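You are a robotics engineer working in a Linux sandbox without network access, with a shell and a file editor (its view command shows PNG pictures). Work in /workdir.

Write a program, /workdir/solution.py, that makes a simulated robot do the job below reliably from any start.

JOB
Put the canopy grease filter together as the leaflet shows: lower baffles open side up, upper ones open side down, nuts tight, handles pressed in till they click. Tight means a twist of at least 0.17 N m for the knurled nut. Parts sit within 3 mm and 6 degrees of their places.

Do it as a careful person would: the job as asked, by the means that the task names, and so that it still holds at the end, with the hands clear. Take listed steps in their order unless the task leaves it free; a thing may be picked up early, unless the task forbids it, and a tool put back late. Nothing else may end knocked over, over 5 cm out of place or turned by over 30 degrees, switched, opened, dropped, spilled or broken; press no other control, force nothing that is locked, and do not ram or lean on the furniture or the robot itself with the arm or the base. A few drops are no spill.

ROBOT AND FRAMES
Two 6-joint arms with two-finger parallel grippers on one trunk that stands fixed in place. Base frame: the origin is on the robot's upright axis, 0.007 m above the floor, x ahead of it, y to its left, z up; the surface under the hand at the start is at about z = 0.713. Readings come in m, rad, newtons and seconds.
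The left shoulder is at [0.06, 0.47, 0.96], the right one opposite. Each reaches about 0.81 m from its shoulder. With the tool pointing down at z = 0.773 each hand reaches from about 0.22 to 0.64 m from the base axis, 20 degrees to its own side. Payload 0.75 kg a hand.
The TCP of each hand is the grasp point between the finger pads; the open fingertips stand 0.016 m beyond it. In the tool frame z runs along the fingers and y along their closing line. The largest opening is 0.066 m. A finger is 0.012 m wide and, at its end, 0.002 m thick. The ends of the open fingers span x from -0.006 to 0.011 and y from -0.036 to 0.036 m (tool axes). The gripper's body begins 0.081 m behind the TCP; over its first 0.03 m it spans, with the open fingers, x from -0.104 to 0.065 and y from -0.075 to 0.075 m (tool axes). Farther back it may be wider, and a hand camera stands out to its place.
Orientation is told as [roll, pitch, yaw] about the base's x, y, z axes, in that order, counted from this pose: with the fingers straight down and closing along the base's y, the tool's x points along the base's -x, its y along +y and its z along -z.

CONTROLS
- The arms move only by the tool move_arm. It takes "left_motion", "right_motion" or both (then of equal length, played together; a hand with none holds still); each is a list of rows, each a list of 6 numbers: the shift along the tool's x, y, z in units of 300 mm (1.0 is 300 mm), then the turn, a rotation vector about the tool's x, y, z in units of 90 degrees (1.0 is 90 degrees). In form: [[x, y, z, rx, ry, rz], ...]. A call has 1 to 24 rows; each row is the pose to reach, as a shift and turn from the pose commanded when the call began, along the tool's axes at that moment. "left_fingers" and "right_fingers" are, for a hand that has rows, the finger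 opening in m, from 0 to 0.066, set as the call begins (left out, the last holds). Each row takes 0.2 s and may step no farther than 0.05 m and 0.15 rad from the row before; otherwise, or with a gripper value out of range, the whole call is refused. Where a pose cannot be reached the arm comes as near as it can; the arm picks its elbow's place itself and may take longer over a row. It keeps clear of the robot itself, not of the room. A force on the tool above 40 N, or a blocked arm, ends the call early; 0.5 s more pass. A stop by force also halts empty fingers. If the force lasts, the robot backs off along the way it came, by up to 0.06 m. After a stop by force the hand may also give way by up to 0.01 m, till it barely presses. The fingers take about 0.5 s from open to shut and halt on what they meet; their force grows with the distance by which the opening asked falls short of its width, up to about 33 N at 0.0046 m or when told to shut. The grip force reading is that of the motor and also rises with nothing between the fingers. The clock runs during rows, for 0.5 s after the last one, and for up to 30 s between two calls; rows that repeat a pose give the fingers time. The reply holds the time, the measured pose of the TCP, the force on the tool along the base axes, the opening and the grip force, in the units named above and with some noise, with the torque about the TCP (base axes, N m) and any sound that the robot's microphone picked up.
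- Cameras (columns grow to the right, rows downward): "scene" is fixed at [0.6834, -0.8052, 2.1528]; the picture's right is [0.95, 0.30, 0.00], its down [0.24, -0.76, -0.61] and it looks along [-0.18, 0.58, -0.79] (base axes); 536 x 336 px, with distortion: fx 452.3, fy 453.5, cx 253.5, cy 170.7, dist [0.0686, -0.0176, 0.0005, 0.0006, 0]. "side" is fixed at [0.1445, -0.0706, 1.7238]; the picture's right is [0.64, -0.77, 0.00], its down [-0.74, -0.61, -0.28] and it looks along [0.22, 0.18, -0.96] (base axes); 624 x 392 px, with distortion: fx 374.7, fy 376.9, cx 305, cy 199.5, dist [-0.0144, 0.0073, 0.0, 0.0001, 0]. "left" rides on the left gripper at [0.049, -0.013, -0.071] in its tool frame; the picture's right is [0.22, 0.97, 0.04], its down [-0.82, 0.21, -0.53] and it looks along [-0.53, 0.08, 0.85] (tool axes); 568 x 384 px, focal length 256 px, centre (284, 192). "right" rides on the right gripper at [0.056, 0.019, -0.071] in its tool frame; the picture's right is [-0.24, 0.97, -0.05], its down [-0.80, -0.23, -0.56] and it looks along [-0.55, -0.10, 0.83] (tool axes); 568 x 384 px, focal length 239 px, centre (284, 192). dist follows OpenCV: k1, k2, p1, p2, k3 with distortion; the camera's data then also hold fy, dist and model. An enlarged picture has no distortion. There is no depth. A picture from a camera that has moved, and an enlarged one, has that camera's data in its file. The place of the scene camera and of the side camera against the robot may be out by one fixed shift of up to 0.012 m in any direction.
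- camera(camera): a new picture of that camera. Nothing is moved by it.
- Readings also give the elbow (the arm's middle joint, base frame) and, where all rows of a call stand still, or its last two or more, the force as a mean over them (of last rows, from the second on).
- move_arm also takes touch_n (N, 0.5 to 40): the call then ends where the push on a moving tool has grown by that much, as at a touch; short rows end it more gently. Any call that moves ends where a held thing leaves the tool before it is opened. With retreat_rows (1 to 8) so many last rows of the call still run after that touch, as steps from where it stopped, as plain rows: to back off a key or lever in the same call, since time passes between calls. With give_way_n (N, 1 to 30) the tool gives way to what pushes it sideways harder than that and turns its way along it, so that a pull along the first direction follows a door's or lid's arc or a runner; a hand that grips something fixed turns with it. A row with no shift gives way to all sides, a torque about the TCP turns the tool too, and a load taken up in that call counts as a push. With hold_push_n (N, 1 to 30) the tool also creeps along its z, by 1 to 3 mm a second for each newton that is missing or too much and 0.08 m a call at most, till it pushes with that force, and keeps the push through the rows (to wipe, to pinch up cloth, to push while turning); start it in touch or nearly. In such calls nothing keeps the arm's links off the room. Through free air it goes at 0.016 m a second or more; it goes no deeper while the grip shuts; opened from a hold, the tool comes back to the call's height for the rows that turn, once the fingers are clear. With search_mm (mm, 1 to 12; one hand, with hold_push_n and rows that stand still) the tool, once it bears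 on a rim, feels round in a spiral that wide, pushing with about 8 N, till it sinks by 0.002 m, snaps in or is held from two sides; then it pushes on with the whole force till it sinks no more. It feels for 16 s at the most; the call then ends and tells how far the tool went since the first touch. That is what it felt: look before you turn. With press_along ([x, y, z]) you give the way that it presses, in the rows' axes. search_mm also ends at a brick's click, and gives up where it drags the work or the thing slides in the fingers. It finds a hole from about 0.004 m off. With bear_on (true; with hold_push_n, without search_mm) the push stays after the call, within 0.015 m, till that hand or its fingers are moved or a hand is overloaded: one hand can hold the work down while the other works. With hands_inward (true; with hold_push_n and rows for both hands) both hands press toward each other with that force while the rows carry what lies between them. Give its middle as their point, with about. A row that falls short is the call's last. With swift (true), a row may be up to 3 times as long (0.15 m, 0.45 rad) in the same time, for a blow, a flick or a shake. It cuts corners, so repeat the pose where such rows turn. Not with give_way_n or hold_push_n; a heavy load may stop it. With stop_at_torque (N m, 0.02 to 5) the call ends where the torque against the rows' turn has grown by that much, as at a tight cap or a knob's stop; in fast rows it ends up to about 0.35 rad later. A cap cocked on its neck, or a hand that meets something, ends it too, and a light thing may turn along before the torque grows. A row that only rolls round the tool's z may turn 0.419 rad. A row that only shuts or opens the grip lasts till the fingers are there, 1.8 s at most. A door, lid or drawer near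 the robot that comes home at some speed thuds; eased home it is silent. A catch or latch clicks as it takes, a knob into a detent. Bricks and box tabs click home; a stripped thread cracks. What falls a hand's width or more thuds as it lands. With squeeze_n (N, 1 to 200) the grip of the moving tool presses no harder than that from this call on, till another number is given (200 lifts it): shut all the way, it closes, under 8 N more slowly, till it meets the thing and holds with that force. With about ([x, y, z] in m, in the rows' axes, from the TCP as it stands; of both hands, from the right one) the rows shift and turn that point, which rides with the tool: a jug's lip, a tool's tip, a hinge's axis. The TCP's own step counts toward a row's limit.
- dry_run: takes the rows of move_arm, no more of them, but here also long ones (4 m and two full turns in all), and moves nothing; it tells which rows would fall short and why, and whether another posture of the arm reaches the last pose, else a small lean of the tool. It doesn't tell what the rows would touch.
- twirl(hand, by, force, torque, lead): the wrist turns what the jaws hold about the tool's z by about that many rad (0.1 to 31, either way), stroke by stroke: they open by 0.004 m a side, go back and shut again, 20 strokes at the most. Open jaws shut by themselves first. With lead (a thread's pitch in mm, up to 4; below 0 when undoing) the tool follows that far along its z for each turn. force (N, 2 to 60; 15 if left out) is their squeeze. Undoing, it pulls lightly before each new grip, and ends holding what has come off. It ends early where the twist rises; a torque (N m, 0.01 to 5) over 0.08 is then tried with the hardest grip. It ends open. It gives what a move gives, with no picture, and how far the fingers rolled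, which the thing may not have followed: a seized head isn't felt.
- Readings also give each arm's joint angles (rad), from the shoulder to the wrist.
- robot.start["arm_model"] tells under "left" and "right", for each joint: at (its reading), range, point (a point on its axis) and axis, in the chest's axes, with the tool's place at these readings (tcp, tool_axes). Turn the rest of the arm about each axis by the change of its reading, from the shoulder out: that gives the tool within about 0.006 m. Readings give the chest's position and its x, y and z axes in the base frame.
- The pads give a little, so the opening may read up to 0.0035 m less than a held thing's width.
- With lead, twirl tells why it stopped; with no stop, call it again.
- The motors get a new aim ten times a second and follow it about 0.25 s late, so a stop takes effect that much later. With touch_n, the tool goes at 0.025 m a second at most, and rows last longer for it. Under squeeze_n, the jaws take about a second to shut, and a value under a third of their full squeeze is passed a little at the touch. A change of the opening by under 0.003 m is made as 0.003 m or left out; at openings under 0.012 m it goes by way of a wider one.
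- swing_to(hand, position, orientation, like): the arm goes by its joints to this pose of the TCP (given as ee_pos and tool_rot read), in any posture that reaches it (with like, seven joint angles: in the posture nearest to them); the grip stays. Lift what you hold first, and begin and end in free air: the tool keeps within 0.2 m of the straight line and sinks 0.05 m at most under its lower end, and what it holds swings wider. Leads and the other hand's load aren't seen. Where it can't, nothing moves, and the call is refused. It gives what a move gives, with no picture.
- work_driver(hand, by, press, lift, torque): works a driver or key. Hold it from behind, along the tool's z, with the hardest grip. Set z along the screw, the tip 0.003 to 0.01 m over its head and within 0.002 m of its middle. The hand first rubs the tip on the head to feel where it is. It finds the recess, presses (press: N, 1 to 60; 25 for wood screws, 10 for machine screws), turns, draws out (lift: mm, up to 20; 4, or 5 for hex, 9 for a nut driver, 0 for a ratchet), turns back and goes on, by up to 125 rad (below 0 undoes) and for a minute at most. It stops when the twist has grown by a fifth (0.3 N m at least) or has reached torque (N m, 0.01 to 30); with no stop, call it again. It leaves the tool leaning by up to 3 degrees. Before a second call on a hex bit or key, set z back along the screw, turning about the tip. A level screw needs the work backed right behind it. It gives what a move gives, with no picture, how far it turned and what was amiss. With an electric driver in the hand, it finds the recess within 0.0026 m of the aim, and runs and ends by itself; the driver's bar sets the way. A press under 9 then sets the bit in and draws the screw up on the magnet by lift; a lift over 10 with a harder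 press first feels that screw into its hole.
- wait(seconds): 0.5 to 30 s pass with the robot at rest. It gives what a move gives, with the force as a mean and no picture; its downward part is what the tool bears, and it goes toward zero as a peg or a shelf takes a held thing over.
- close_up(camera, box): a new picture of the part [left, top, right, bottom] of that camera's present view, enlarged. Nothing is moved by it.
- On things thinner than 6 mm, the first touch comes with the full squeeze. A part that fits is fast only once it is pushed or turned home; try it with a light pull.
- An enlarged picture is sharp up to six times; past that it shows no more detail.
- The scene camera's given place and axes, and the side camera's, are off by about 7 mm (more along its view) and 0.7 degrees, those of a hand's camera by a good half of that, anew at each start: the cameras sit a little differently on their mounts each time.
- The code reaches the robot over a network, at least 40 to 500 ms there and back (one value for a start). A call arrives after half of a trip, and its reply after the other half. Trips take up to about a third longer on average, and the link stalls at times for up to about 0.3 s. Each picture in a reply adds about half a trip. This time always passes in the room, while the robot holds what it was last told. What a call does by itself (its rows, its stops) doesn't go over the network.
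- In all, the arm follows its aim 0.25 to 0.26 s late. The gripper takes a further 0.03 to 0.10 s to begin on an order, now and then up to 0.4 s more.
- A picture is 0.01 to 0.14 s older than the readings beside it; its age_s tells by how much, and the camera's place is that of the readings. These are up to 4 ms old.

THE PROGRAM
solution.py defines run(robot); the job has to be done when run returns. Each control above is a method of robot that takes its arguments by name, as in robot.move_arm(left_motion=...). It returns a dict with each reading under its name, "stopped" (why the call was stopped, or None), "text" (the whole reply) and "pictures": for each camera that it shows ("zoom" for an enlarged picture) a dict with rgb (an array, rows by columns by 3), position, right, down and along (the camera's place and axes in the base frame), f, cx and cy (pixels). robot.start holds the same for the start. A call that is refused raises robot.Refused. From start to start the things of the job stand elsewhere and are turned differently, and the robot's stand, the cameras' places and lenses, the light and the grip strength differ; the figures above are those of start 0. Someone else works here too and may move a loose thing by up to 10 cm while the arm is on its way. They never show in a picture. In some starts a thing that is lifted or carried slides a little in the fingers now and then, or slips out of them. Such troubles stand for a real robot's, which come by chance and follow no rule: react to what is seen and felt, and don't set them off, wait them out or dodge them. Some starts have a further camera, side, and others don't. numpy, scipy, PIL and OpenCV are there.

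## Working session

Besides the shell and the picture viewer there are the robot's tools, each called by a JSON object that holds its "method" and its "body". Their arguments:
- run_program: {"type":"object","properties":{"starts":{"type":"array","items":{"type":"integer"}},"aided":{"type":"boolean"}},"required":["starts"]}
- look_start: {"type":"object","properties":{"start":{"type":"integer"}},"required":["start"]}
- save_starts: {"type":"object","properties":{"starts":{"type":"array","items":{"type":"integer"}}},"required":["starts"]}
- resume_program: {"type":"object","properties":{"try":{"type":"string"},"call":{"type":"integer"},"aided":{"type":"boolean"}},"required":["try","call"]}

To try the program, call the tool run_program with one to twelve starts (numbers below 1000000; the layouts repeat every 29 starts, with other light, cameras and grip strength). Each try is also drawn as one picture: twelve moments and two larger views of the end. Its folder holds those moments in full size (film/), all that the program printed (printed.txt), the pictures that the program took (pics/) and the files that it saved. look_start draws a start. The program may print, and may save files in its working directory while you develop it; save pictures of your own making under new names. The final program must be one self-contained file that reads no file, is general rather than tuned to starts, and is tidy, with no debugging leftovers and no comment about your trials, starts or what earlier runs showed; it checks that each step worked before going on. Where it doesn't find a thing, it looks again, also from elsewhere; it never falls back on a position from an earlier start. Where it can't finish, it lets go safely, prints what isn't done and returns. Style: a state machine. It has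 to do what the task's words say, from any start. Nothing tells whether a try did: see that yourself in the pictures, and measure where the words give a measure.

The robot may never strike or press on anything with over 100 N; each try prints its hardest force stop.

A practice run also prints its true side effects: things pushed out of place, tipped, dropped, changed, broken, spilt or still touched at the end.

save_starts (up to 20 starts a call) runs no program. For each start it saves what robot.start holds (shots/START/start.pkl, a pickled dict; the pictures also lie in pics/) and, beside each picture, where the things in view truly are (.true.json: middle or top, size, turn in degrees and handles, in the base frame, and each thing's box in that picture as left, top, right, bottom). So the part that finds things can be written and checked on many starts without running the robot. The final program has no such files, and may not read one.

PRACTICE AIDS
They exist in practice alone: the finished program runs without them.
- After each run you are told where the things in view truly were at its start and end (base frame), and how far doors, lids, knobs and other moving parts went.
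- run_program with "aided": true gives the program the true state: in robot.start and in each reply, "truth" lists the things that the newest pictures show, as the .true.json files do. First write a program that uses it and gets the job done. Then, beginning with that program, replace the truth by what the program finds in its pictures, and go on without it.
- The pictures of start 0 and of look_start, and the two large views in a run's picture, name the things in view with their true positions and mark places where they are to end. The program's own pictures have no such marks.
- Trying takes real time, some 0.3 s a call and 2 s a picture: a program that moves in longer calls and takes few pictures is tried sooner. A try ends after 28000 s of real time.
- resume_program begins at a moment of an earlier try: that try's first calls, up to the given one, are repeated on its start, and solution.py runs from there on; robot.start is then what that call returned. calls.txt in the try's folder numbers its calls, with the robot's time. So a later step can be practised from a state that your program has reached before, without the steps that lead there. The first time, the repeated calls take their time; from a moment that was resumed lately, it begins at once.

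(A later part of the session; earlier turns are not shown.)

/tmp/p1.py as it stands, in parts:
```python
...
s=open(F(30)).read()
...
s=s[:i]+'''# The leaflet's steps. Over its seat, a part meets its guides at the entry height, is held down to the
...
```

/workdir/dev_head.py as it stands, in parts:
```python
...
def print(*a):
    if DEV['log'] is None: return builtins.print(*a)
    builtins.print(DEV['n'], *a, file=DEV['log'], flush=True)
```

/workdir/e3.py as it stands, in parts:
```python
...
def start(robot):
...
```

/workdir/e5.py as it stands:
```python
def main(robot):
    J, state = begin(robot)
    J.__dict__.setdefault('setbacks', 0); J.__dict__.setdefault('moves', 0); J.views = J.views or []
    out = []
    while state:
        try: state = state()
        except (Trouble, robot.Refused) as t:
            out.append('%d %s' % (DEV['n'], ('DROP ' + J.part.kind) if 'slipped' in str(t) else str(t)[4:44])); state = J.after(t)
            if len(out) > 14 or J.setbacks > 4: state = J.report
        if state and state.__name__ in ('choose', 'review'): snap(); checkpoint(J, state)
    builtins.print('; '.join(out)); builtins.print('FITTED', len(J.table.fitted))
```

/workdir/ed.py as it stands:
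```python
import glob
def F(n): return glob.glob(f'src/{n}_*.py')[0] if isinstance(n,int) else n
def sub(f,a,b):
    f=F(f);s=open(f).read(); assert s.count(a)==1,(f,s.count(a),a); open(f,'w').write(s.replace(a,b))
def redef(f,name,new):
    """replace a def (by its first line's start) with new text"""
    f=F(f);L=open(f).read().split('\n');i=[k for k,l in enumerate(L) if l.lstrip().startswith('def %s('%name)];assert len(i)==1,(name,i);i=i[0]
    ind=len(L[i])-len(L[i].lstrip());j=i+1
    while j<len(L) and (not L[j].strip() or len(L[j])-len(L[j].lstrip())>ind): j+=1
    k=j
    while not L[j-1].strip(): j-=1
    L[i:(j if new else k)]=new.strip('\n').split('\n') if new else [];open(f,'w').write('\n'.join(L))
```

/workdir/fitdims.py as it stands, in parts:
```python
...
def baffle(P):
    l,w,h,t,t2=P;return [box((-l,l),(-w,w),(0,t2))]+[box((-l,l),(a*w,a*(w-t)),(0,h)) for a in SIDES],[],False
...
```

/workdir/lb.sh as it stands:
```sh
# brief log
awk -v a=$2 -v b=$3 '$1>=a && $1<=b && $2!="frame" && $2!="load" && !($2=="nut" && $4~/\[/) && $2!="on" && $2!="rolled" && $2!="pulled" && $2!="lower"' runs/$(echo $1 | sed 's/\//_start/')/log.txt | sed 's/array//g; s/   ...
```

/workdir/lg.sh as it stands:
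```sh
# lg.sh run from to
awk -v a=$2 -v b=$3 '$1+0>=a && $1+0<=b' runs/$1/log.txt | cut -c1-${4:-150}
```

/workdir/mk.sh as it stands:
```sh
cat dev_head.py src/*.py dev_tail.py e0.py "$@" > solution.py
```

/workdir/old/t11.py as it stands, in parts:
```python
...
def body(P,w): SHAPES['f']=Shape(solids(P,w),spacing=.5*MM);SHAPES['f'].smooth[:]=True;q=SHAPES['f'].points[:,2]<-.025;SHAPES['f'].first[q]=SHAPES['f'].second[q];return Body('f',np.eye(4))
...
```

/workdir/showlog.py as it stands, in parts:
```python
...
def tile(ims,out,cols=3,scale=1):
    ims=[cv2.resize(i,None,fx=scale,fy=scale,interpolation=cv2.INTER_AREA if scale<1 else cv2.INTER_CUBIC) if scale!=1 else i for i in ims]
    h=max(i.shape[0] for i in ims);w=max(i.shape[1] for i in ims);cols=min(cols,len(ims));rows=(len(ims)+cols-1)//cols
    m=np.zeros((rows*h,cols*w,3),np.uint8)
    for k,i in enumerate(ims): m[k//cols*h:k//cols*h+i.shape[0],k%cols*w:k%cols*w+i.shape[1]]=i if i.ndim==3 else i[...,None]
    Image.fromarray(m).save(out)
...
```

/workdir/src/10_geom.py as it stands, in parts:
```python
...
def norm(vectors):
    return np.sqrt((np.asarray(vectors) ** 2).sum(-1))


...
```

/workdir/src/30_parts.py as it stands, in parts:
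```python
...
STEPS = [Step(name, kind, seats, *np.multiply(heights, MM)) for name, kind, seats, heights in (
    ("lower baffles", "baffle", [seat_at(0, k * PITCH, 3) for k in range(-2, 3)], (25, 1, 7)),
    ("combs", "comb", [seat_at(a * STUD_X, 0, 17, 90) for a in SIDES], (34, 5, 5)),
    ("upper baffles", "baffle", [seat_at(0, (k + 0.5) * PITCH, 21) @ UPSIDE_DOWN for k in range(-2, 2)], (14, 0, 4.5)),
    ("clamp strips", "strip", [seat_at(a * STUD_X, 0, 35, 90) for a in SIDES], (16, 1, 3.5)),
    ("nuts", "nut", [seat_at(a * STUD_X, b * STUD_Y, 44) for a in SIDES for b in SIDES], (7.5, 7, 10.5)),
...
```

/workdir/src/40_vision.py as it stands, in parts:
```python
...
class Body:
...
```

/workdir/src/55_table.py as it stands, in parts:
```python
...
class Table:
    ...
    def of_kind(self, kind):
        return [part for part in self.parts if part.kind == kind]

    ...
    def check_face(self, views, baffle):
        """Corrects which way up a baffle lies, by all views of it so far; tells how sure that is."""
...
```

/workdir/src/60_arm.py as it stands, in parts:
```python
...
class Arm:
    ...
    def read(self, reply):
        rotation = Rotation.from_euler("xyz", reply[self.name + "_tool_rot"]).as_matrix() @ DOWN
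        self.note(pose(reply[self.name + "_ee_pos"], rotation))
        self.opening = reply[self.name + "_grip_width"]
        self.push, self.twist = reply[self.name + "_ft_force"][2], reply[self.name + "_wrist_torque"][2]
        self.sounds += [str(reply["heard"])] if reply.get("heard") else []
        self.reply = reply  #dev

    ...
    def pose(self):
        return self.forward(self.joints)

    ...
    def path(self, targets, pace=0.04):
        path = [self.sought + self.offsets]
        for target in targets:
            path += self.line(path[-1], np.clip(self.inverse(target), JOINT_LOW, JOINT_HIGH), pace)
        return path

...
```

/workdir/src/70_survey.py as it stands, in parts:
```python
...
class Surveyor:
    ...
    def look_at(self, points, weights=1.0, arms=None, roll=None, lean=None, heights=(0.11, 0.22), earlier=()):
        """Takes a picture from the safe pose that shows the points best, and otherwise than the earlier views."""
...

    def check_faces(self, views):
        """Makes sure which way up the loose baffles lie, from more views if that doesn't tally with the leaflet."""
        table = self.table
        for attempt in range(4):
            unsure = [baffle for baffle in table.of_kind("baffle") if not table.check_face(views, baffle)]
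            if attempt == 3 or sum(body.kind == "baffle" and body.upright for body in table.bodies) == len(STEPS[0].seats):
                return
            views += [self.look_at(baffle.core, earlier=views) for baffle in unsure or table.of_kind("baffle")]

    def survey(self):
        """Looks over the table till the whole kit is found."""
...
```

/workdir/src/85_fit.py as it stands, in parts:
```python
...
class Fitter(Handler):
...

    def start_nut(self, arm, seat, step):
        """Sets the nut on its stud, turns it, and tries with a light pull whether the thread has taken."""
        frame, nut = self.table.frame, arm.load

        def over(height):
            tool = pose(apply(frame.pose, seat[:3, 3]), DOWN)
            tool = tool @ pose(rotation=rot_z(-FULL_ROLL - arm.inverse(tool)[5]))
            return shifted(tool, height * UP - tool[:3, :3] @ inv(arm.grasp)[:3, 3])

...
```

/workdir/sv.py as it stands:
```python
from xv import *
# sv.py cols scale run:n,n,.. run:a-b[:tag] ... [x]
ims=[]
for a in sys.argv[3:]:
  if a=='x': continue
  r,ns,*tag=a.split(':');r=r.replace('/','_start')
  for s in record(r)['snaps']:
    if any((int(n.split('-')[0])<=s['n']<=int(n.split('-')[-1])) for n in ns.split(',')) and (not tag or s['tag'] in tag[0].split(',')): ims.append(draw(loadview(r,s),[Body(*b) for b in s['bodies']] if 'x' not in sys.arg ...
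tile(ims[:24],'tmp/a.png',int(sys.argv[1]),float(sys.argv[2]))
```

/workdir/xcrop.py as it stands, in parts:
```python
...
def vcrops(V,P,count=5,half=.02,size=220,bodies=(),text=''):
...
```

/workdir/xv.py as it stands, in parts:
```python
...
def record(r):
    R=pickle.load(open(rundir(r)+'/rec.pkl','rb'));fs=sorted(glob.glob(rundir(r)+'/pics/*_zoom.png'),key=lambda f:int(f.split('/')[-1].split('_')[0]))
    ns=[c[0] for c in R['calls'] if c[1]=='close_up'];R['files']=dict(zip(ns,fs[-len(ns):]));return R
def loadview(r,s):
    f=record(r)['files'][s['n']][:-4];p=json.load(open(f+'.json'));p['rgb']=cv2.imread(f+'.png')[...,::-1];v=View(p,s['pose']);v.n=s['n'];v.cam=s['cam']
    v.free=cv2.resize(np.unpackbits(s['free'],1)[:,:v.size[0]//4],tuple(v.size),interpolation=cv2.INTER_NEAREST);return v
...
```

```bash
cd /workdir && cat > /tmp/p.py <<'EOF'
import sys; sys.path.insert(0,'.')
from ed import *
redef(70,'check_faces','''
    def check_faces(self, views):
        """Makes sure which way up the loose baffles lie, from more views if that doesn't tally with the leaflet."""
        table = self.table
        for enough in (1, 2, 3, 0):
            unsure = [baffle for baffle in table.of_kind("baffle") if table.check_face(views, baffle) < enough]
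            if sum(body.kind == "baffle" and body.upright for body in table.bodies) == len(STEPS[0].seats):
                return
            views += [self.look_at(baffle.core, earlier=views) for baffle in unsure]
''')
sub('e5.py','len(out) > 14 or J.setbacks > 4','len(out) > 24 or J.setbacks > 7 or len(J.table.fitted) >= stop')
sub('e5.py','    out = []\n','    out = []; stop = len(J.table.fitted) + MORE if robot.start["t"] > 1 else 99\n')
sub('e5.py','def main(robot):','MORE = 1\ndef main(robot):')
sub('e5.py',"        if state and state.__name__ in ('choose', 'review')","        if len(J.table.fitted) >= stop and state and state.__name__ == 'choose': state = J.finish\n        if state and state.__name__ in ('choose', 'review')")
EOF
python /tmp/p.py; sh mk.sh e5.py; for a in 1:207 9:429 11:371 2:434 4:589; do echo /workdir/runs/028_start${a%:*}/ck/${a#*:}.pkl; done > resume.txt; ls $(cat resume.txt); cat e5.py; ls runs/029_start11; head -3 runs/029_start11/calls.txt
```

```text
/workdir/runs/028_start1/ck/207.pkl
/workdir/runs/028_start11/ck/371.pkl
/workdir/runs/028_start2/ck/434.pkl
/workdir/runs/028_start4/ck/589.pkl
/workdir/runs/028_start9/ck/429.pkl
MORE = 1
def main(robot):
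    J, state = begin(robot)
    J.__dict__.setdefault('setbacks', 0); J.__dict__.setdefault('moves', 0); J.views = J.views or []
    out = []; stop = len(J.table.fitted) + MORE if robot.start["t"] > 1 else 99
    while state:
        try: state = state()
        except (Trouble, robot.Refused) as t:
            out.append('%d %s' % (DEV['n'], ('DROP ' + J.part.kind) if 'slipped' in str(t) else str(t)[4:44])); state = J.after(t)
            if len(out) > 24 or J.setbacks > 7 or len(J.table.fitted) >= stop: state = J.report
        if len(J.table.fitted) >= stop and state and state.__name__ == 'choose': state = J.finish
        if state and state.__name__ in ('choose', 'review'): snap(); checkpoint(J, state)
    builtins.print('; '.join(out)); builtins.print('FITTED', len(J.table.fitted))
calls.txt
film
film.png
log.txt
pics
printed.txt
rec.pkl
solution.py
1 3.1 s move_arm
2 5.5 s move_arm
3 5.8 s close_up
```

{"method": "resume_program", "body": {"try": "028_start1", "call": 207}}

```text
start 1: the program ran to its end; ended at 563 s after 48 calls; force stops 0; side effects: none; picture: runs/030_start1/film.png
truly, at the start (base frame, m): 
truly, at the end (base frame, m): 

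FITTED 5
calls 48 real 114 cpu 19
```

{"method": "resume_program", "body": {"try": "028_start9", "call": 429}}

```text
start 9: the program ran to its end; ended at 841 s after 43 calls; force stops 0; side effects: none; picture: runs/031_start9/film.png
truly, at the start (base frame, m): 
truly, at the end (base frame, m): 

FITTED 11
calls 43 real 88 cpu 15
```

{"method": "resume_program", "body": {"try": "028_start11", "call": 371}}

```text
start 11: the program ran to its end; ended at 870 s after 43 calls; force stops 0; side effects: none; picture: runs/032_start11/film.png
truly, at the start (base frame, m): 
truly, at the end (base frame, m): filter frame middle [0.397, 0.153, 0.736], turned -93.0 degrees; baffle middle [0.395, 0.105, 0.721], turned -93.0 degrees; baffle middle [0.4, 0.201, 0.721], turned 87.0 degrees; baffle middle [0.398, 0.153, 0.721], turned -93.0 degrees; baffle middle [0.392, 0.057, 0.721], turned 87.0 degrees; baffle middle [0.402, 0.249, 0.721], turned 88.0 degrees; baffle middle [0.396, 0.128, 0.74], turned 88.0 degrees; baffle middle [0.391, 0.383, 0.717], turned 81.0 degrees; baffle middle [0.398, 0.177, 0.74], turned 87.0 degrees; baffle middle [0.392, 0.08, 0.74], turned 87.0 degrees; spacer comb middle [0.482, 0.149, 0.738], turned 87.0 degrees; clamp bar middle [0.552, 0.424, 0.714], turned -91.0 degrees; spacer comb middle [0.312, 0.156, 0.738], turned -93.0 degrees; clamp bar middle [0.61, 0.402, 0.714], turned -94.0 degrees; filter handle middle [0.563, 0.343, 0.741], turned -90.0 degrees; filter handle middle [0.528, 0.343, 0.741], turned -90.0 degrees

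FITTED 10
calls 43 real 116 cpu 35
```

{"method": "resume_program", "body": {"try": "028_start2", "call": 434}}

```text
start 2: the program ran to its end; ended at 793 s after 55 calls; force stops 0; side effects: none; picture: runs/033_start2/film.png
truly, at the start (base frame, m): 
truly, at the end (base frame, m): filter frame middle [0.436, 0.199, 0.736], turned -91.0 degrees; baffle middle [0.436, 0.15, 0.721], turned -91.0 degrees; baffle middle [0.436, 0.246, 0.721], turned -91.0 degrees; baffle middle [0.437, 0.198, 0.721], turned -91.0 degrees; baffle middle [0.435, 0.102, 0.721], turned 89.0 degrees; baffle middle [0.438, 0.294, 0.721], turned -91.0 degrees; baffle middle [0.437, 0.222, 0.74], turned 89.0 degrees; baffle middle [0.438, 0.27, 0.74], turned 89.0 degrees; baffle middle [0.435, 0.127, 0.74], turned 89.0 degrees; baffle middle [0.436, 0.174, 0.74], turned 89.0 degrees; spacer comb middle [0.521, 0.197, 0.738], turned -91.0 degrees; clamp bar middle [0.521, 0.197, 0.751], turned -91.0 degrees; spacer comb middle [0.351, 0.2, 0.738], turned -91.0 degrees; clamp bar middle [0.351, 0.2, 0.751], turned -91.0 degrees; filter handle middle [0.55, 0.4, 0.716], turned -143.0 degrees; filter handle middle [0.628, 0.182, 0.733], turned 78.0 degrees

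FITTED 13
calls 55 real 87 cpu 10
```

{"method": "resume_program", "body": {"try": "028_start4", "call": 589}}

```text
start 4: the program ran to its end; ended at 1188 s after 54 calls; force stops 0; side effects: none; picture: runs/034_start4/film.png
truly, at the start (base frame, m): 
truly, at the end (base frame, m): filter frame middle [0.401, 0.16, 0.754], turned -101.0 degrees; baffle middle [0.391, 0.113, 0.739], turned -101.0 degrees; baffle middle [0.381, 0.065, 0.739], turned -101.0 degrees; baffle middle [0.4, 0.159, 0.739], turned -101.0 degrees; baffle middle [0.42, 0.254, 0.739], turned -102.0 degrees; baffle middle [0.411, 0.207, 0.739], turned -101.0 degrees; baffle middle [0.406, 0.184, 0.758], turned 78.0 degrees; baffle middle [0.387, 0.089, 0.758], turned 78.0 degrees; baffle middle [0.416, 0.232, 0.758], turned 78.0 degrees; baffle middle [0.397, 0.137, 0.758], turned 78.0 degrees; spacer comb middle [0.318, 0.177, 0.755], turned -102.0 degrees; clamp bar middle [0.484, 0.143, 0.769], turned -102.0 degrees; spacer comb middle [0.484, 0.144, 0.755], turned -102.0 degrees; clamp bar middle [0.318, 0.176, 0.769], turned -101.0 degrees; filter handle middle [0.542, 0.167, 0.75], turned 73.0 degrees; filter handle middle [0.513, 0.496, 0.734], turned -37.0 degrees

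FITTED 13
calls 54 real 87 cpu 10
```

```bash
cd /workdir && for r in 030/1 032/11 034/4; do echo $r; sh lb.sh $r 0 60 150; done; for a in 1:308 6:509 13:736 6:700 15:601 6:1156 8:896 8:917; do echo /workdir/runs/028_start${a%:*}/ck/${a#*:}.pkl; done > resume.txt; ls $(cat resume.txt) >/dev/null
```

```text
030/1
0 resume (np.float64(0.0006058141433281479), '/workdir/runs/028_start1/ck/207.pkl')
0 == drag baffle [0.39 0. ] 1.6810940650640445
4 confirm baffle 0.78 [ 1.16 -0.97 0.31 0.07 -0.03 -0.03]
10 dragged [-10. -30. 0.] [-12.63 -29.72 0.6 ] -2.1
26 review 0.05 5
26 follow 0.7 [ 0.51 -0.6 -0.96 0.13 -0.13 -0.05]
26 guesses [0. 0.49]
26 found baffle [381.14 -23.46 4.26] -10 [-0. 0. 1.]
26 baffle 0.71 | 0.43/0.41
26 == fetch lower baffles 1.43 left [ 0.38 -0.02] [0. 0. 9.] [ 0.17 0. -0.98]
29 confirm baffle 0.87 [ 1.24 -0.1 0.58 0.15 -0.06 0.1 ]
32 take left baffle room 15.3 (0, ([0.3 , 2.02])) (0, ([0.23, 0.6 ])) w 29.0 2.3 [ 0.49 -0.46 -0.4 0.49 -0.13 -0.01]
39 in [ 0.41 -0.29 -0.59 0.41 0.03 -0.92]
47 inspect baffle 0.75 1240 [-0.63 -0.84 -1.7 -0.63 -0.16 -1.18] -1.5
48 Not done: 2 of the combs, 4 of the upper baffles, 2 of the clamp strips, 4 of the nuts, 2 of the handles
032/11
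0 resume (np.float64(0.0004994065976507904), '/workdir/runs/028_start11/ck/371.pkl')
0 == drag baffle [0.4 0.4] 0.5000000000000008
2 confirm baffle 0.89 [ 1.09 0.6 -0.81 0.27 -0.14 0.22]
8 dragged [ -0. -20. 0.] [ -0.27 -15.03 -0.31] 16.0
19 review 0.05 5
19 follow 0.71 [ 0.75 -0.49 1.39 -0.24 -0.23 0.09]
19 confirm block 0.6 [-2.15 -1.69 -0.93 -0.06 0.23 0.43]
19 confirm handle 0.39 [-2.4 -0.76 1.61 0.04 1.31 -0.72]
19 confirm handle 0.42 [-2.9 -1.89 1.62 -0.14 -0.45 0.29]
19 found handle [568.21 343.02 30.81] -90 [-0.01 0.06 1. ]
19 found handle [531.85 342.84 30.28] -90 [-0. 0. 1.]
19 handle 0.76/0.47 0.66/0.48 | 0.56
19 guesses [0.55 0.6 0.73]
19 found baffle [396.04 382.44 6.15] 171 [-0. 0. -1.]
19 baffle 0.94 | 0.65/0.44
19 == fetch upper baffles 0.91 left [0.37 0.44] [ 0. 0. 10.3] [0. 0. 1.]
21 confirm baffle 0.91 [ 1.11 0.59 -0.41 0.19 -0.11 -0.05]
24 take left baffle room 11.9 (0, ([1.9 , 0.47])) (0, ([1.65, 0.23])) w 29.4 3.8 [-0.92 0.71 -0.25 0.23 0.19 0.42]
34 in [ 0.61 -0.08 0.15 0.61 0.18 0.36]
42 inspect baffle 0.73 663 [ 0.11 -0.17 0.14 0.11 0.08 0.17] 0.7
43 Not done: 1 of the upper baffles, 2 of the clamp strips, 4 of the nuts, 2 of the handles
034/4
0 resume (np.float64(0.0006554299242952279), '/workdir/runs/028_start4/ck/589.pkl')
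0 == clear handle 1.3650517966339244
2 confirm handle 0.66 [ 0.2 -0.98 -0.39 3.5 3.72 -0.21]
7 take left handle room 8.1 (1, ([1.07, 2.7 ])) (1, ([0.94, 0.12])) w 10.9 2.5 [ 0.62 -0.61 -0. -0.09 0.04 -0.07]
9 spot 600 0.36 [0.51 0.49]
25 review 0.05 5
25 guesses [0.54]
25 found handle [512.1 503.47 3.27] 144 [ 0. 1. -0.04]
25 handle 0.64 | 0.53/0.37
25 == fetch clamp strips 2.3 left [0.59 0.43] [0. 0. 1.] [ 0. 0. -1.]
27 confirm strip 0.81 [-0.73 -0.58 -1.67 0.39 -0.13 0. ]
33 take left strip room 15.8 (2, ([0.43, 0.19])) (1, ([1.44, 0.42])) w 17.0 7.7 [ 1.27 0.2 -0.89 0.22 -0.29 0.13]
44 in [-1.41 0.79 10.95 -0.96 0.79 12.03]
45 sink [ 1. -1.18 3.34 0.17 -1.18 3.57] 4.5
53 inspect strip 0.8 905 [ 0.65 -1.11 0.43 0.32 -1.11 -0.15] -0.6
54 Not done: 4 of the nuts, 2 of the handles
```

{"method": "resume_program", "body": {"try": "028_start1", "call": 308}}

```text
start 1: the program ran to its end; ended at 760 s after 69 calls; force stops 0; side effects: none; picture: runs/035_start1/film.png
truly, at the start (base frame, m): 
truly, at the end (base frame, m): 

FITTED 5
calls 69 real 154 cpu 23
```

{"method": "resume_program", "body": {"try": "028_start6", "call": 509}}

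```text
start 6: the program ran to its end; ended at 1385 s after 290 calls; force stops 0; side effects: none; picture: runs/036_start6/film.png
truly, at the start (base frame, m): 
truly, at the end (base frame, m): filter frame middle [0.423, 0.125, 0.739], turned -103.0 degrees; baffle middle [0.412, 0.078, 0.724], turned -103.0 degrees; baffle middle [0.446, 0.218, 0.724], turned 77.0 degrees; baffle middle [0.424, 0.125, 0.724], turned 77.0 degrees; baffle middle [0.402, 0.032, 0.724], turned -103.0 degrees; baffle middle [0.435, 0.172, 0.724], turned -103.0 degrees; baffle middle [0.429, 0.149, 0.743], turned 77.0 degrees; baffle middle [0.44, 0.196, 0.743], turned 77.0 degrees; baffle middle [0.407, 0.055, 0.743], turned 77.0 degrees; baffle middle [0.418, 0.102, 0.743], turned 77.0 degrees; spacer comb middle [0.34, 0.145, 0.741], turned -103.0 degrees; clamp bar middle [0.341, 0.145, 0.754], turned -103.0 degrees; spacer comb middle [0.506, 0.107, 0.741], turned -103.0 degrees; clamp bar middle [0.505, 0.107, 0.754], turned 77.0 degrees; filter handle middle [0.731, 0.434, 0.719], turned -68.0 degrees; filter handle middle [0.273, 0.246, 0.736], turned -103.0 degrees
74 DROP nut; 100 nut sits askew in the fingers; 119 nut sits askew in the fingers; 136 nut sits askew in the fingers; 150 DROP nut; 187 nut sits askew in the fingers
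FITTED 14
calls 290 real 569 cpu 34
```

{"method": "resume_program", "body": {"try": "028_start13", "call": 736}}

```text
start 13: the program ran to its end; ended at 1541 s after 233 calls; force stops 0; side effects: none; picture: runs/037_start13/film.png
truly, at the start (base frame, m): 
truly, at the end (base frame, m): filter frame middle [0.361, 0.227, 0.75], turned -92.0 degrees; baffle middle [0.359, 0.13, 0.735], turned -92.0 degrees; baffle middle [0.359, 0.179, 0.735], turned -91.0 degrees; baffle middle [0.363, 0.274, 0.735], turned 88.0 degrees; baffle middle [0.361, 0.227, 0.735], turned -91.0 degrees; baffle middle [0.364, 0.322, 0.735], turned -92.0 degrees; baffle middle [0.362, 0.25, 0.754], turned 88.0 degrees; baffle middle [0.361, 0.202, 0.754], turned 88.0 degrees; baffle middle [0.358, 0.154, 0.754], turned 88.0 degrees; baffle middle [0.363, 0.298, 0.754], turned 89.0 degrees; spacer comb middle [0.445, 0.223, 0.751], turned -92.0 degrees; clamp bar middle [0.445, 0.224, 0.765], turned -92.0 degrees; spacer comb middle [0.276, 0.229, 0.751], turned -92.0 degrees; clamp bar middle [0.277, 0.229, 0.765], turned -92.0 degrees; filter handle middle [0.51, 0.205, 0.746], turned 95.0 degrees; filter handle middle [0.545, 0.208, 0.746], turned 95.0 degrees
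71 nut sits askew in the fingers; 110 nut sits askew in the fingers; 143 nut sits askew in the fingers
FITTED 16
calls 233 real 667 cpu 15
```

{"method": "resume_program", "body": {"try": "028_start15", "call": 601}}

```text
start 15: the program ran to its end; ended at 1385 s after 166 calls; force stops 0; side effects: none; picture: runs/038_start15/film.png
truly, at the start (base frame, m): 
truly, at the end (base frame, m): filter frame middle [0.398, 0.193, 0.746], turned -94.0 degrees; baffle middle [0.396, 0.145, 0.731], turned -93.0 degrees; baffle middle [0.398, 0.193, 0.731], turned -93.0 degrees; baffle middle [0.393, 0.097, 0.731], turned -93.0 degrees; baffle middle [0.404, 0.288, 0.731], turned -94.0 degrees; baffle middle [0.401, 0.241, 0.731], turned 86.0 degrees; baffle middle [0.402, 0.265, 0.75], turned 87.0 degrees; baffle middle [0.397, 0.169, 0.75], turned 87.0 degrees; baffle middle [0.394, 0.121, 0.75], turned 86.0 degrees; baffle middle [0.399, 0.217, 0.75], turned 86.0 degrees; spacer comb middle [0.313, 0.198, 0.748], turned -93.0 degrees; clamp bar middle [0.482, 0.187, 0.761], turned -94.0 degrees; spacer comb middle [0.482, 0.187, 0.748], turned -93.0 degrees; clamp bar middle [0.313, 0.197, 0.761], turned -94.0 degrees; filter handle middle [0.564, 0.154, 0.743], turned 8.0 degrees; filter handle middle [0.668, 0.478, 0.726], turned 78.0 degrees
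64 nut sits askew in the fingers
FITTED 15
calls 166 real 424 cpu 15
```

```bash
cd /workdir && sh lb.sh 035/1 0 45 150; echo; sh lg.sh 037_start13 0 146 170 | sed 's/array//g; s/  */ /g' | grep -v " frame "
```

```text
0 resume (np.float64(0.007126555165006558), '/workdir/runs/028_start1/ck/308.pkl')
14 review 0.05 5
14 follow 0.71 [ 0.7 -0.82 -0.15 -0.01 -0.07 -0.09]
14 guesses [0.42]
14 found nut [348.4 -53.32 5.99] 7 [-0. 0. 1.]
14 nut 0.83 |
14 == drag baffle [0.39 0. ] 1.7439575220348522
18 confirm baffle 0.77 [ 0.08 -0.33 0.56 -0.1 0.01 0.03]
24 dragged [ -0. -30. 0.] [ 0.23 -29.97 0.64] -1.1
41 review 0.05 5
41 follow 0.7 [-0.81 0.04 -0.21 0.04 -0.08 0.1 ]
41 guesses [0. 0.25]
41 found baffle [391.16 -25.06 5.67] 160 [-0. -0. 1.]
41 baffle 0.73 | 0.42/0.42
41 == fetch lower baffles 1.47 left [ 0.39 -0.03] [0. 0. 9.] [-0.17 0. -0.98]
45 confirm baffle 0.86 [ 0.66 0.21 -0.36 0.11 -0.07 0.08]

0 resume (np.float64(0.0013416407864999468), '/workdir/runs/028_start13/ck/736.pkl')
10 review 0.13 5
10 follow 0.79 [-0.61 0.09 -0.29 -0. 0.14 0.16]
10 confirm block 0.92 [ 0.58 -0.03 0.58 0.08 -0. 0.05]
10 confirm handle 0.81 [ 1.36 0.46 0.18 0.09 -0.52 0.02]
10 guesses [0.27 0.21 0. 0. 0.09]
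10 found nut [359.74 35.6 11.15] 68 [-0. 1. 0.]
10 nut 0.96/0.24 | 0.79/0.08
10 == fetch nuts 7.47 left [0.55 0.13] [0. 0. 2.8] [-0.15 0.09 -0.98]
12 confirm nut 0.83 [-0.45 0.97 0.83 0.15 0.06 0.05]
17 take left nut room 12.7 (2, ([0.1 , 0.14])) (0, ([0.37, 0.65])) w 22.2 1.9 [ 0.67 -1.53 0.87 0.01 -0.06 0.05]
19 load [0.82 0.86] 135 [ 0.25 0.09 1.31 -0.96 -1.7 0.01]
19 spot 600 0.67 [0.54 0.31]
21 load [0.93] 136 [ 0.25 -0.07 0.29 0. 0.03 0. ]
24 == fetch nuts 0.0 left [0.54 0.31] [-3.5 0. 2.8] [ 0. 0. -1.]
27 confirm nut 0.91 [-0.57 -3.18 0.22 -0.12 -0.03 0.09]
33 take left nut room 15.8 (1, ([0.47, 0.41])) (2, ([1.01, 0.09])) w 22.2 0.4 [ 1.04 -0.45 -0.2 -0.07 -0.07 -0.07]
35 load [0.8 0.77] 142 [-0.94 -0.09 -0.1 0. 0.01 -0. ]
38 load [0.7 0.66] 160 [-0.27 0.08 0.12 -0. 0.01 0. ]
42 on [ 1.3 8.63 4.77 -0.37 -8.23 -0.1 ] [ 1.09 -0.5 8.65] 16.4
43 rolled [2.16 1. 6.41]
44 pulled [4.02 0.95 9.77] -15.6
45 load [0.75 0.7 ] 155 [ 0.48 -0.24 -0. -0.01 0.01 -0. ]
45 seen [2.11 0.31 5.42]
49 load [0.7 0.67] 161 [-0.42 0.14 -0.4 -0.01 0.03 0. ]
53 on [ 2.15 -0.9 -1.36 -4.18 0.55 1.59] [ 1.18 -0.57 7.72] 14.4
54 rolled [1.25 0.16 6.99]
55 pulled [ 2.66 -0.27 10.14] -15.7
56 load [0.71 0.65] 157 [-0.72 -0.15 -0.3 -0.01 0. -0. ]
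56 seen [2.09 0.36 5.45]
60 load [0.69 0.68] 162 [-0.43 0.14 -0.74 -0.01 0.01 0. ]
64 on [ 0.88 -1.17 4.41 -2.44 -5.29 1.12] [0.8 0.25 8.32] 18.9
65 rolled [1.09 0.56 7.38]
66 pulled [0.9 0.06 9.81] -17.4
67 load [0.7 0.67] 163 [-1.22 -0.21 -0.77 -0.01 0.01 -0. ]
67 seen [1.94 0.5 5.72]
71 load [0.67 0.69] 168 [-0.46 0.17 -0.66 -0.85 2.49 -0.01]
71 Setback: the nut sits askew in the fingers
71 spot 600 0.45 [0.33 0.43]
73 load [0.88] 143 [ 0.15 -0.24 -0.05 0.01 0. 0. ]
77 == fetch nuts 0.02 left [0.33 0.43] [1.75 3.03 2.8 ] [ 0. 0. -1.]
79 confirm nut 0.92 [-2.68 1.6 0.32 -0.05 0.1 0.07]
83 take left nut room 15.8 (1, ([0.98, 0.35])) (0, ([0.86, 0.19])) w 22.2 3.1 [-0.59 0.52 -0.41 -0.09 0.23 -0.52]
85 load [0.73 0.82] 140 [ 0.27 0.69 -0.56 2.33 -1.33 -0.01]
88 load [0.71 0.69] 159 [ 0.24 0.45 0.4 -0.01 0.03 -0. ]
92 on [-0.72 4.4 3.28 2.96 -3.39 -2.6 ] [ 2.16 -1.89 8.33] 13.7
93 rolled [0.9 0.66 6.77]
94 pulled [ 6.07 -1.66 14.92] -5.7
95 load [0.68 0.71] 153 [ 0.21 0.65 1.04 -1.28 0.82 -0.01]
95 seen [ 6.2 -1.38 14.48]
99 load [0.72 0.67] 158 [0.16 0.21 0.27 0.01 0.02 0. ]
103 on [ 4.79 -0.83 4.12 -11.36 -4.1 16.01] [ 0.9 -0.39 7.8 ] 17.3
104 rolled [1.07 0.64 6.67]
105 pulled [2.88 0.57 9.72] -15.7
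106 load [0.74 0.7 ] 154 [ 0.26 0.52 -0.35 0.01 -0.01 0. ]
106 seen [2.48 0.03 7.01]
110 load [0.71 0.66] 159 [ 0.14 0.12 -0.48 0.01 0. 0. ]
110 Setback: the nut sits askew in the fingers
110 spot 600 0.39 [0.36 0.41]
112 load [0.85 0.81] 139 [-0.18 -0.29 -0.25 0.02 -0. -0. ]
117 == fetch nuts 0.0 left [0.36 0.41] [-3.5 0. 2.8] [ 0. 0. -1.]
120 confirm nut 0.92 [-1.82 2.05 0.16 0.12 0.03 0.03]
126 take left nut room 15.8 (1, ([0.66, 0.71])) (2, ([0.87, 0.45])) w 22.2 0.5 [ 0.85 -0.01 -0.45 0.26 -0.22 0.11]
128 load [0.83 0.87] 138 [-1.27 -0.27 0.49 -0.01 2.19 -0. ]
132 load [0.68 0.68] 158 [-0.11 0.06 -0.34 -0.01 0.03 -0. ]
136 on [-1.96 5.43 2.6 4.77 -4.01 -5.69] [ 0.18 -0.73 7.47] 15.1
137 rolled [0.32 0.17 6.43]
138 pulled [2.31 0.38 9.59] -15.7
139 load [0.71 0.66] 156 [-0.86 -0.11 -0.22 -0.01 0. -0. ]
139 seen [2.8 0.14 6.89]
143 load [0.69 0.68] 159 [-0.35 0.1 -0.38 -0.01 0.01 0. ]
143 Setback: the nut sits askew in the fingers
143 spot 600 0.44 [0.34 0.44]
145 load [0.86] 138 [ 0.2 -0.1 -0.06 -0. -0. -0. ]
```

```bash
cd /workdir && cat xcrop.py; python - <<'EOF'
import pickle
r=pickle.load(open('runs/037_start13/rec.pkl','rb'))
print([(s['n'],s['tag']) for s in r['snaps']][:40])
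EOF
```

```text
from xpl import *
def crops(r,a,b,P,count=5,half=.02,size=220,bodies=()):
    V=[loadview(r,s) for s in record(r)['snaps'] if a<=s['n']<=b]
    return vcrops(V,P,count,half,size,bodies)
def vcrops(V,P,count=5,half=.02,size=220,bodies=(),text=''):
    L=sorted([v for v in V if v.shows(v.project(P[None]),10)[0]],key=lambda v:norm(v.pose[:3,3]-P)/v.focal)
    ims=[]
    for v in L[:count]:
        k=v.focal/((P-v.pose[:3,3])@v.pose[:3,2])*half;c=v.project(P);h=size/2;s=h/k
        im=cv2.warpAffine(v.rgb,np.array([[s,0,h-s*c[0]],[0,s,h-s*c[1]]]),(size,size),flags=cv2.INTER_CUBIC);cv2.putText(im,str(v.n)+' '+text,(3,15),0,.45,(255,0,255));ims.append(im)
        for b in bodies:
            o=Outline(v,b,bodies,1.0)
            for p,g in zip(o.pixels,o.support()): cv2.circle(im,tuple(((p-c)*s+h).astype(int).tolist()),1,(0,255,0) if g>.5 else (255,0,0),-1)
    return ims+[np.zeros((size,size,3),np.uint8)]*(count-len(ims))
if __name__=='__main__':
    ims=[]
    for r,a,b,P in (('6',507,530,(479.5,252.7,34)),('6',700,727,(520,266.5,6)),('15',598,622,(539.5,230.3,6)),('13',696,716,(366.9,-5,6))):
        J,_=ck('028/%s:%d'%(r,a));ims+=crops('028_start'+r,a,b,np.array(P)*MM+J.table.level*UP,6)
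    tile(ims,'tmp/a.png',6,1)
[(2, 'review'), (4, 'review'), (6, 'review'), (8, 'review'), (10, 'review'), (12, 'pick'), (19, 'pick'), (21, 'put'), (27, 'pick'), (35, 'pick'), (37, 'over'), (38, 'over'), (45, 'in'), (48, 'over'), (49, 'over'), (56, 'in'), (59, 'over'), (60, 'over'), (67, 'in'), (70, 'over'), (71, 'over'), (73, 'put'), (79, 'pick'), (85, 'pick'), (87, 'over'), (88, 'over'), (95, 'in'), (98, 'over'), (99, 'over'), (106, 'in'), (109, 'over'), (110, 'over'), (112, 'put'), (120, 'pick'), (128, 'pick'), (131, 'over'), (132, 'over'), (139, 'in'), (142, 'over'), (143, 'over')]
```

```bash
cd /workdir && python sv.py 2 1 037/13:35,38,45,71
```

```text
(no output)
```

View /workdir/tmp/a.png

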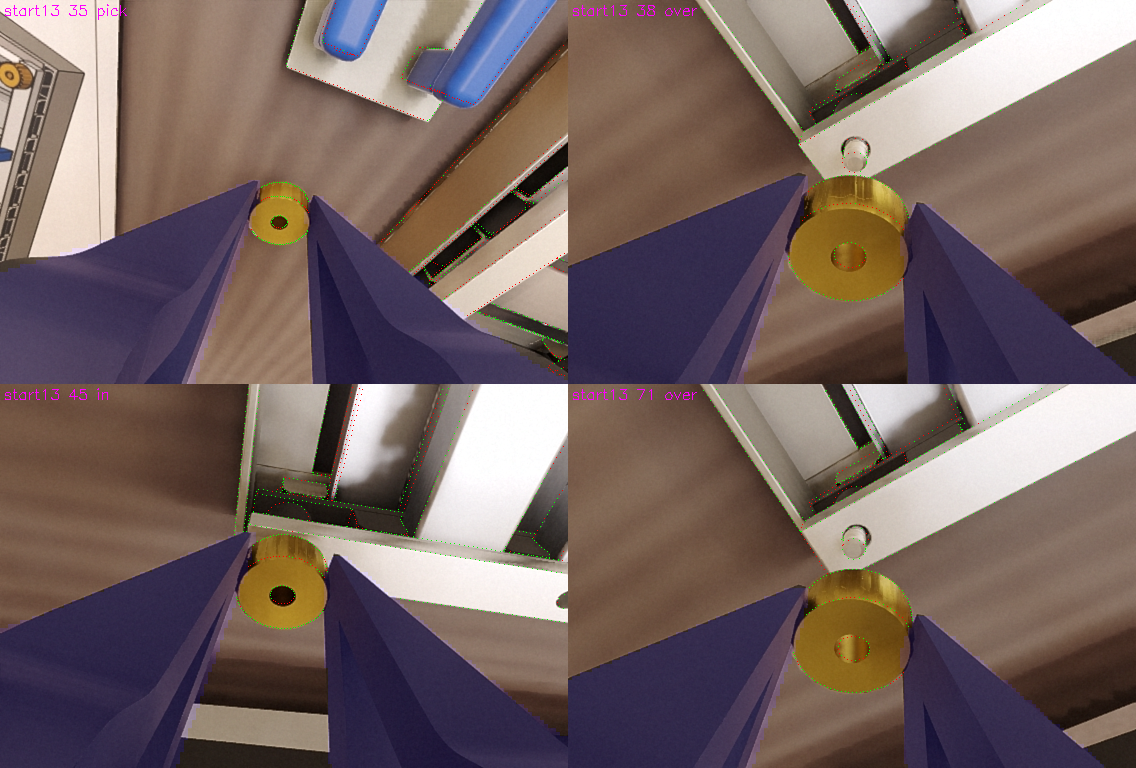

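```bash
cd /workdir && for r in runs/028_start{0,3,5,15} runs/03[678]*; do grep -E " (pulled|seen) " $r/log.txt | sed 's/[][]/ /g' | awk '$2=="pulled"{f=$NF; h=$5} $2=="seen"{printf "(%.0f %.1f| %.1f %.1f) ", f, h, sqrt($3*$3+$4*$4), $5}'; echo; done; sh lb.sh 036/6 0 100 150;  sh lb.sh 038/15 0 66 150
```

```text
(-10 6.3| 0.4 6.7) (-5 16.6| 7.2 16.8) (-9 5.0| 0.6 5.2) 

(-10 6.6| 0.5 6.4) (-16 4.5| 0.2 4.4) (-8 5.4| 0.5 5.8) (-11 7.1| 0.3 6.2) 
(-11 9.8| 2.7 7.9) (-12 7.6| 1.8 7.2) 
(-16 9.8| 2.1 5.4) (-16 10.1| 2.1 5.5) (-17 9.8| 2.0 5.7) (-6 14.9| 6.4 14.5) (-16 9.7| 2.5 7.0) (-16 9.6| 2.8 6.9) (-16 8.3| 1.5 5.0) 
(-10 6.8| 1.8 6.5) 
0 resume (np.float64(0.0011883470874839278), '/workdir/runs/028_start6/ck/509.pkl')
12 review 0.05 5
12 follow 0.68 [-0.41 0.42 -3.11 -0.07 0.12 0.24]
12 guesses [0. 0. 0. 0. 0. 0. 0.3 0.21 0.04]
12 found nut [562.71 281.18 8.51] -58 [-0. 1. -0.]
12 nut 0.93/0.27 | 0.70/0.09
12 == fetch nuts 14.08 left [0.59 0.02] [0. 0. 7.29] [ 0.35 -0.5 -0.79]
14 confirm nut 0.76 [-1.44 2.97 -0.58 0.02 0.01 -0.06]
21 take left nut room 2.5 (1, ([0.57, 1.23])) (2, ([2.02, 0.16])) w 22.8 0.6 [ 1.05 1.56 -0.56 0.19 0.11 0.15]
23 spot 600 1.03 [0.51 0.31]
30 == fetch nuts 8.4 left [0.55 0.08] [0. 0. 2.8] [-0.3 0.17 -0.94]
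32 confirm nut 0.79 [-2.4 0.3 0.37 0.03 0.13 0.13]
39 take left nut room 6.6 (1, ([0.82, 1.68])) (2, ([0.43, 2.4 ])) w 22.4 -0.2 [-0.1 1.34 -1.66 0.23 0.14 -0.08]
41 spot 600 0.91 [ 0.31 -0.06]
49 == fetch nuts 7.43 left [0.56 0.15] [0. 0. 2.8] [ 0.17 -0.04 -0.98]
51 confirm nut 0.83 [ 1.23 -1.74 0.68 -0.01 0.12 0.24]
58 take left nut room 15.8 (2, ([0.97, 0.75])) (2, ([0.8, 0.4])) w 22.8 0.7 [ 1.02 0.25 0.42 0.05 -0.36 0.12]
60 spot 600 0.66 [0.55 0.34]
65 == fetch nuts 0.0 left [0.54 0.34] [-3.5 0. 2.8] [ 0. 0. -1.]
67 confirm nut 0.91 [ 0.88 0.27 -0.07 -0.02 0.11 0.08]
73 take left nut room 14.8 (1, ([0.86, 0.62])) (2, ([0.99, 0.48])) w 22.4 0.3 [-0.02 -0.83 -0.4 -0.02 0.24 0.07]
74 < move_arm stopped in row 4 (left hand): the held thing left the tool; the commanded p 
74 Setback: the nut has slipped out of the fingers
87 review 0.13 5
87 follow 0.66 [ 1.93 1.79 -1.6 -0.02 -0.42 0.31]
87 guesses [0. 0. 0.25 0.28 0. 0. 0.31 0.27 0.28]
87 found nut [549.84 345.48 4.44] 0 [ 0. -0. 1.]
87 nut 0.84/0.18 | 0.74/0.08
87 == fetch nuts 0.0 left [0.51 0.31] [-3.5 0. 2.8] [ 0. 0. -1.]
89 confirm nut 0.86 [-0.68 -0.7 0.89 0.13 0.12 0.13]
94 take left nut room 15.8 (1, ([0.61, 1.8 ])) (1, ([0.51, 0.91])) w 22.8 2.3 [ 2.23 -0.71 -0.78 -0.13 -0.67 -0.1 ]
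100 Setback: the nut sits askew in the fingers
100 spot 600 0.33 [0.51 0.29]
0 resume (np.float64(0.0010464101615136764), '/workdir/runs/028_start15/ck/601.pkl')
10 review 0.05 5
10 guesses [0. 0. 0. 0. 0. 0. 0.25]
10 found nut [539.44 230.57 4.87] 10 [-0. -0. -1.]
10 nut 0.91/0.25 | 0.63/0.13
10 == fetch nuts 7.84 left [0.55 0.07] [0. 0. 2.8] [-0.09 0.33 -0.94]
13 confirm nut 0.89 [-1.04 -0.59 -0.16 0.06 0.04 0.01]
21 take left nut room 12.8 (3, ([0.52, 0.75])) (2, ([1.08, 0.62])) w 22.8 -0.4 [-1.07 -0.53 -0.57 0.36 0.23 0.29]
23 spot 600 0.75 [ 0.33 -0. ]
29 == fetch nuts 0.98 left [0.54 0.23] [0. 0. 9.95] [-0.23 0.41 0.88]
31 confirm nut 0.89 [ 0.18 0.26 1.6 -0.05 0.04 -0.1 ]
36 take left nut room 14.5 (1, ([1.09, 2.76])) (1, ([0.95, 0.38])) w 22.4 2.9 [ 1.2 -0.75 -0.45 0.2 -0.04 -0.31]
38 == turn [ 0. -0. -1.] [ 0.49 -0.85 -0.2 ]
38 spot 600 1.93 [0.56 0.3 ]
52 review 0.05 4
52 guesses [0. 0. 0. 0. 0. 0. 0.4]
52 found nut [564.62 305.93 3.65] 4 [-0. 0. 1.]
52 nut 0.86/0.22 |
52 == fetch nuts 0.63 left [0.6 0.25] [-3.38 -0.91 2.8 ] [ 0. 0. -1.]
54 confirm nut 0.87 [-0.29 -0.7 0.72 -0.46 0.16 -0.03]
59 take left nut room 15.8 (0, ([0.89, 1.91])) (2, ([0.63, 0.99])) w 22.8 0.0 [ 0.43 0.43 -0.98 0.01 -0.28 -0.06]
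64 Setback: the nut sits askew in the fingers
64 spot 600 0.74 [0.53 0.22]
```

```bash
cd /workdir && grep -n -i -E "askew|centred|cos\(" old/src_028/*.py | cut -c1-220; sh lg.sh 038_start15 54 64;  sh lg.sh 036_start6 94 190 | grep -E "take|load|Setb|fetch" | sed 's/array//g; s/  */ /g'; python - <<'EOF'
import re
s=open('old/src_028/85_fit.py').read()
i=s.index('def start_nut');print(s[i:i+1500])
EOF
```

```text
old/src_028/20_shape.py:40:    radius = radius * 1.5 / (0.5 + np.cos(np.pi / count))
old/src_028/20_shape.py:41:    return np.c_[x + radius * np.cos(angles), y + radius * np.sin(angles)]
old/src_028/20_shape.py:95:        ring = points[:, None] + 0.1 * MM * (np.cos(angles)[:, None] * u[:, None]
old/src_028/50_find.py:21:        view.edges = np.c_[found[::-1]], np.c_[-np.sin(angle), np.cos(angle)], size / (size + 200)
old/src_028/50_find.py:67:        weights = np.where(np.abs(np.cos(angles)) < 0.7, 2.5 if np.ptp(points[:, 0]) > 0.15 else 1, 1)
old/src_028/60_arm.py:66:                    - np.arccos((UPPER_ARM ** 2 + span ** 2 - FOREARM ** 2) / (2 * UPPER_ARM * span)))
old/src_028/60_arm.py:67:        elbow = ELBOW_SET + np.arccos((span ** 2 - UPPER_ARM ** 2 - FOREARM ** 2) / (2 * UPPER_ARM * FOREARM))
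old/src_028/60_arm.py:70:                         np.arccos(np.clip(m[..., 0, 0], -1, 1)), np.arctan2(m[..., 0, 1], m[..., 0, 2])], -1)
old/src_028/75_plan.py:56:        along = -np.cos(lean) * up - np.sin(lean) * UP
old/src_028/75_plan.py:57:        ahead = np.sin(lean) * up - np.cos(lean) * UP
old/src_028/75_plan.py:117:            centred = (grasps[:, 2, 2] < -np.cos(3.5 * DEG)) & (norm(carried(grasps, [TIP * UP])[:, 0, :2]) < 1.8 * MM)
old/src_028/75_plan.py:118:            return np.where(self.can_turn(arm, table.frame.pose @ seats)[:, None] & centred, 0, np.inf)
old/src_028/85_fit.py:85:        """Whether both ends of the load have gone in; a handle's short pins are in once they are centred."""
old/src_028/85_fit.py:87:        centred = arm.load.kind == "handle" and norm(self.misfit(arm.load, seat)[:, :2]).max() < 1.2 * MM
old/src_028/85_fit.py:88:        return height < step.entry - (0.5 if centred else 2.5) * MM
old/src_028/85_fit.py:149:                raise Trouble("the nut sits askew in the fingers")
54 confirm nut 0.87 [-0.29 -0.7   0.72 -0.46  0.16 -0.03]
59 take left nut room 15.8 (0, array([0.89, 1.91])) (2, array([0.63, 0.99])) w 22.8 0.0 [ 0.43  0.43 -0.98  0.01 -0.28 -0.06]
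61 load [0.78 0.8 ] 134 [-0.64 -0.39  0.55 -0.2   1.67 -0.01]
63 frame 0.86 910 [-0.98 -0.26 -0.9  -0.04  0.08 -0.14] [-0.05 -0.    0.13 -0.04 -0.01  0.  ] [  0.9 444. ]
64 load [0.74 0.72] 159 [-0.43 -0.15  0.68 -0.    0.02  0.  ]
64 frame 0.82 1060 [-0.06  0.01 -0.25 -0.15  0.1   0.04] [ 0.02 -0.14  0.25 -0.17 -0.01  0.  ] [  0.88 722.  ]
64 Setback: the nut sits askew in the fingers
64 spot 600 0.74 [0.53 0.22]
94 take left nut room 15.8 (1, ([0.61, 1.8 ])) (1, ([0.51, 0.91])) w 22.8 2.3 [ 2.23 -0.71 -0.78 -0.13 -0.67 -0.1 ]
96 load [0.73 0.75] 149 [ 0.15 -0.29 0.48 -0.41 2.9 0.01]
100 load [0.58 0.6 ] 167 [-0.79 -0.02 0.71 -0.12 2.24 0.02]
100 Setback: the nut sits askew in the fingers
102 load [0.83 0.78] 152 [ 0.19 -0.06 -0.26 -0.01 -0. -0. ]
106 == fetch nuts 0.0 left [0.51 0.29] [-3.5 0. 2.8] [ 0. 0. -1.]
114 take left nut room 14.2 (0, ([0.84, 0.49])) (2, ([1.74, 0.44])) w 22.8 0.6 [-0.3 0.64 -0.46 0.21 0.08 -0.22]
116 load [0.74 0.77] 158 [ 0.71 -0.14 -1.81 -0.55 1.69 -0.01]
119 load [0.65 0.67] 174 [-0.91 -0.06 0.92 -0.42 2.66 0.01]
119 Setback: the nut sits askew in the fingers
121 load [0.87] 151 [ 0.21 -0.19 -0.13 0.02 -0.01 -0. ]
124 == fetch nuts 0.0 left [0.48 0.32] [-3.5 0. 2.8] [ 0. 0. -1.]
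131 take left nut room 15.8 (1, ([0.37, 0.76])) (1, ([0.88, 0.75])) w 22.8 0.3 [ 0.96 0.42 -0.16 0.1 0.12 0.12]
133 load [0.76 0.78] 152 [ 0.02 -0.06 -1.34 -0.18 2.03 0.01]
136 load [0.61 0.67] 170 [-0.99 -0.15 0.94 -0.3 3.32 0. ]
136 Setback: the nut sits askew in the fingers
138 load [0.88] 155 [ 0.17 -0.07 -0.25 0. -0.01 -0. ]
141 == fetch nuts 0.0 left [0.48 0.31] [-3.5 0. 2.8] [ 0. 0. -1.]
149 take left nut room 15.8 (1, ([0.42, 0.22])) (2, ([0.73, 0.32])) w 22.8 2.4 [-0.47 -1.51 -0.23 0.09 0.04 0.11]
150 Setback: the nut has slipped out of the fingers
163 == fetch nuts 0.0 right [ 0.31 -0.06] [-0.91 -3.38 2.8 ] [ 0. 0. -1.]
170 take right nut room 15.8 (1, ([0.81, 0.6 ])) (0, ([0.21, 0.57])) w 22.8 3.0 [-0.08 -0.13 -0.57 -0.1 0.24 0.08]
172 load [0.87] 124 [-0.21 -0.51 -0.12 -0.02 0. 0. ]
176 load [0.72 0.7 ] 170 [-0.24 -0.35 0.15 -0.01 0. 0. ]
183 load [0.76 0.75] 154 [-0.25 -0.73 0.24 -0.01 0.01 0. ]
187 load [0.73 0.72] 164 [ 0.01 -0.1 -0.23 -0.03 0.02 -0. ]
187 Setback: the nut sits askew in the fingers
189 load [0.79 0.81] 124 [ 0.18 0.33 -0.85 -1.73 0.61 -0.01]
def start_nut(self, arm, seat, step):
        """Sets the nut on its stud, turns it, and tries with a light pull whether the thread has taken."""
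        frame, nut = self.table.frame, arm.load

        def over(height):
            tool = pose(apply(frame.pose, seat[:3, 3]), DOWN)
            tool = tool @ pose(rotation=rot_z(-FULL_ROLL - arm.inverse(tool)[5]))
            return shifted(tool, height * UP - tool[:3, :3] @ inv(arm.grasp)[:3, 3])

        self.travel(arm, over(step.entry + 24 * MM))
        for _ in range(4):
            DEV['tag'] = 'over'  #dev
            self.check_frame(arm.look())
            view = arm.look(apply(frame.pose, seat[:3, 3]) + 20 * MM * UP, 2.0)
            self.check_load(arm, view)
            self.check_frame(view, doubt=spread(0.4, 0.1))
            if not np.isfinite(self.seat_efforts(arm, nut, arm.grasp[None], seat[None]).min()):
                raise Trouble("the nut sits askew in the fingers")
            arm.touch_down(over(step.entry), 4.5 * MM)
            print('on', DEV['settle'], self.misfit(nut, seat)[0] / MM, arm.push)  #dev
            arm.roll(2 * FULL_ROLL)
            print('rolled', self.misfit(nut, seat)[0] / MM)  #dev
            at_rest = arm.pose
            arm.move(arm.dipped(at_rest, -8 * MM), pace=0.004, rest=1)
            print('pulled', self.misfit(nut, seat)[0] / MM, arm.push)  #dev
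            DEV['tag'] = 'in'  #dev
            view = arm.look(nut.middle, 1.5)
            self.check_load(arm, view)
       
```

```bash
cd /workdir && grep -A4 "def nut_shape" old/src_028/30_parts.py; cat > /tmp/c.py <<'EOF'
import sys; sys.path.insert(0,'.')
from xcrop import *
ims=[]
for r,ns in (('036_start6',(96,100,119,136)),('038_start15',(61,64))):
    for s in record(r)['snaps']:
        if s['n'] in ns:
            v=loadview(r,s);nuts=[Body(*b) for b in s['bodies'] if b[0]=='nut']
            b=min(nuts,key=lambda b:norm(b.middle-v.pose[:3,3]))
            ims+=vcrops([v],b.middle,1,.017,380,[b])
tile(ims,'tmp/a.png',3,1)
EOF
python /tmp/c.py
```

```text
def nut_shape():
    return Shape([cylinder(0, 0, 11.2, (0, 11.8), 24)], [hole(0, 0, 3.25, 11.8)], 0.8 * MM)


def handle_shape():
```

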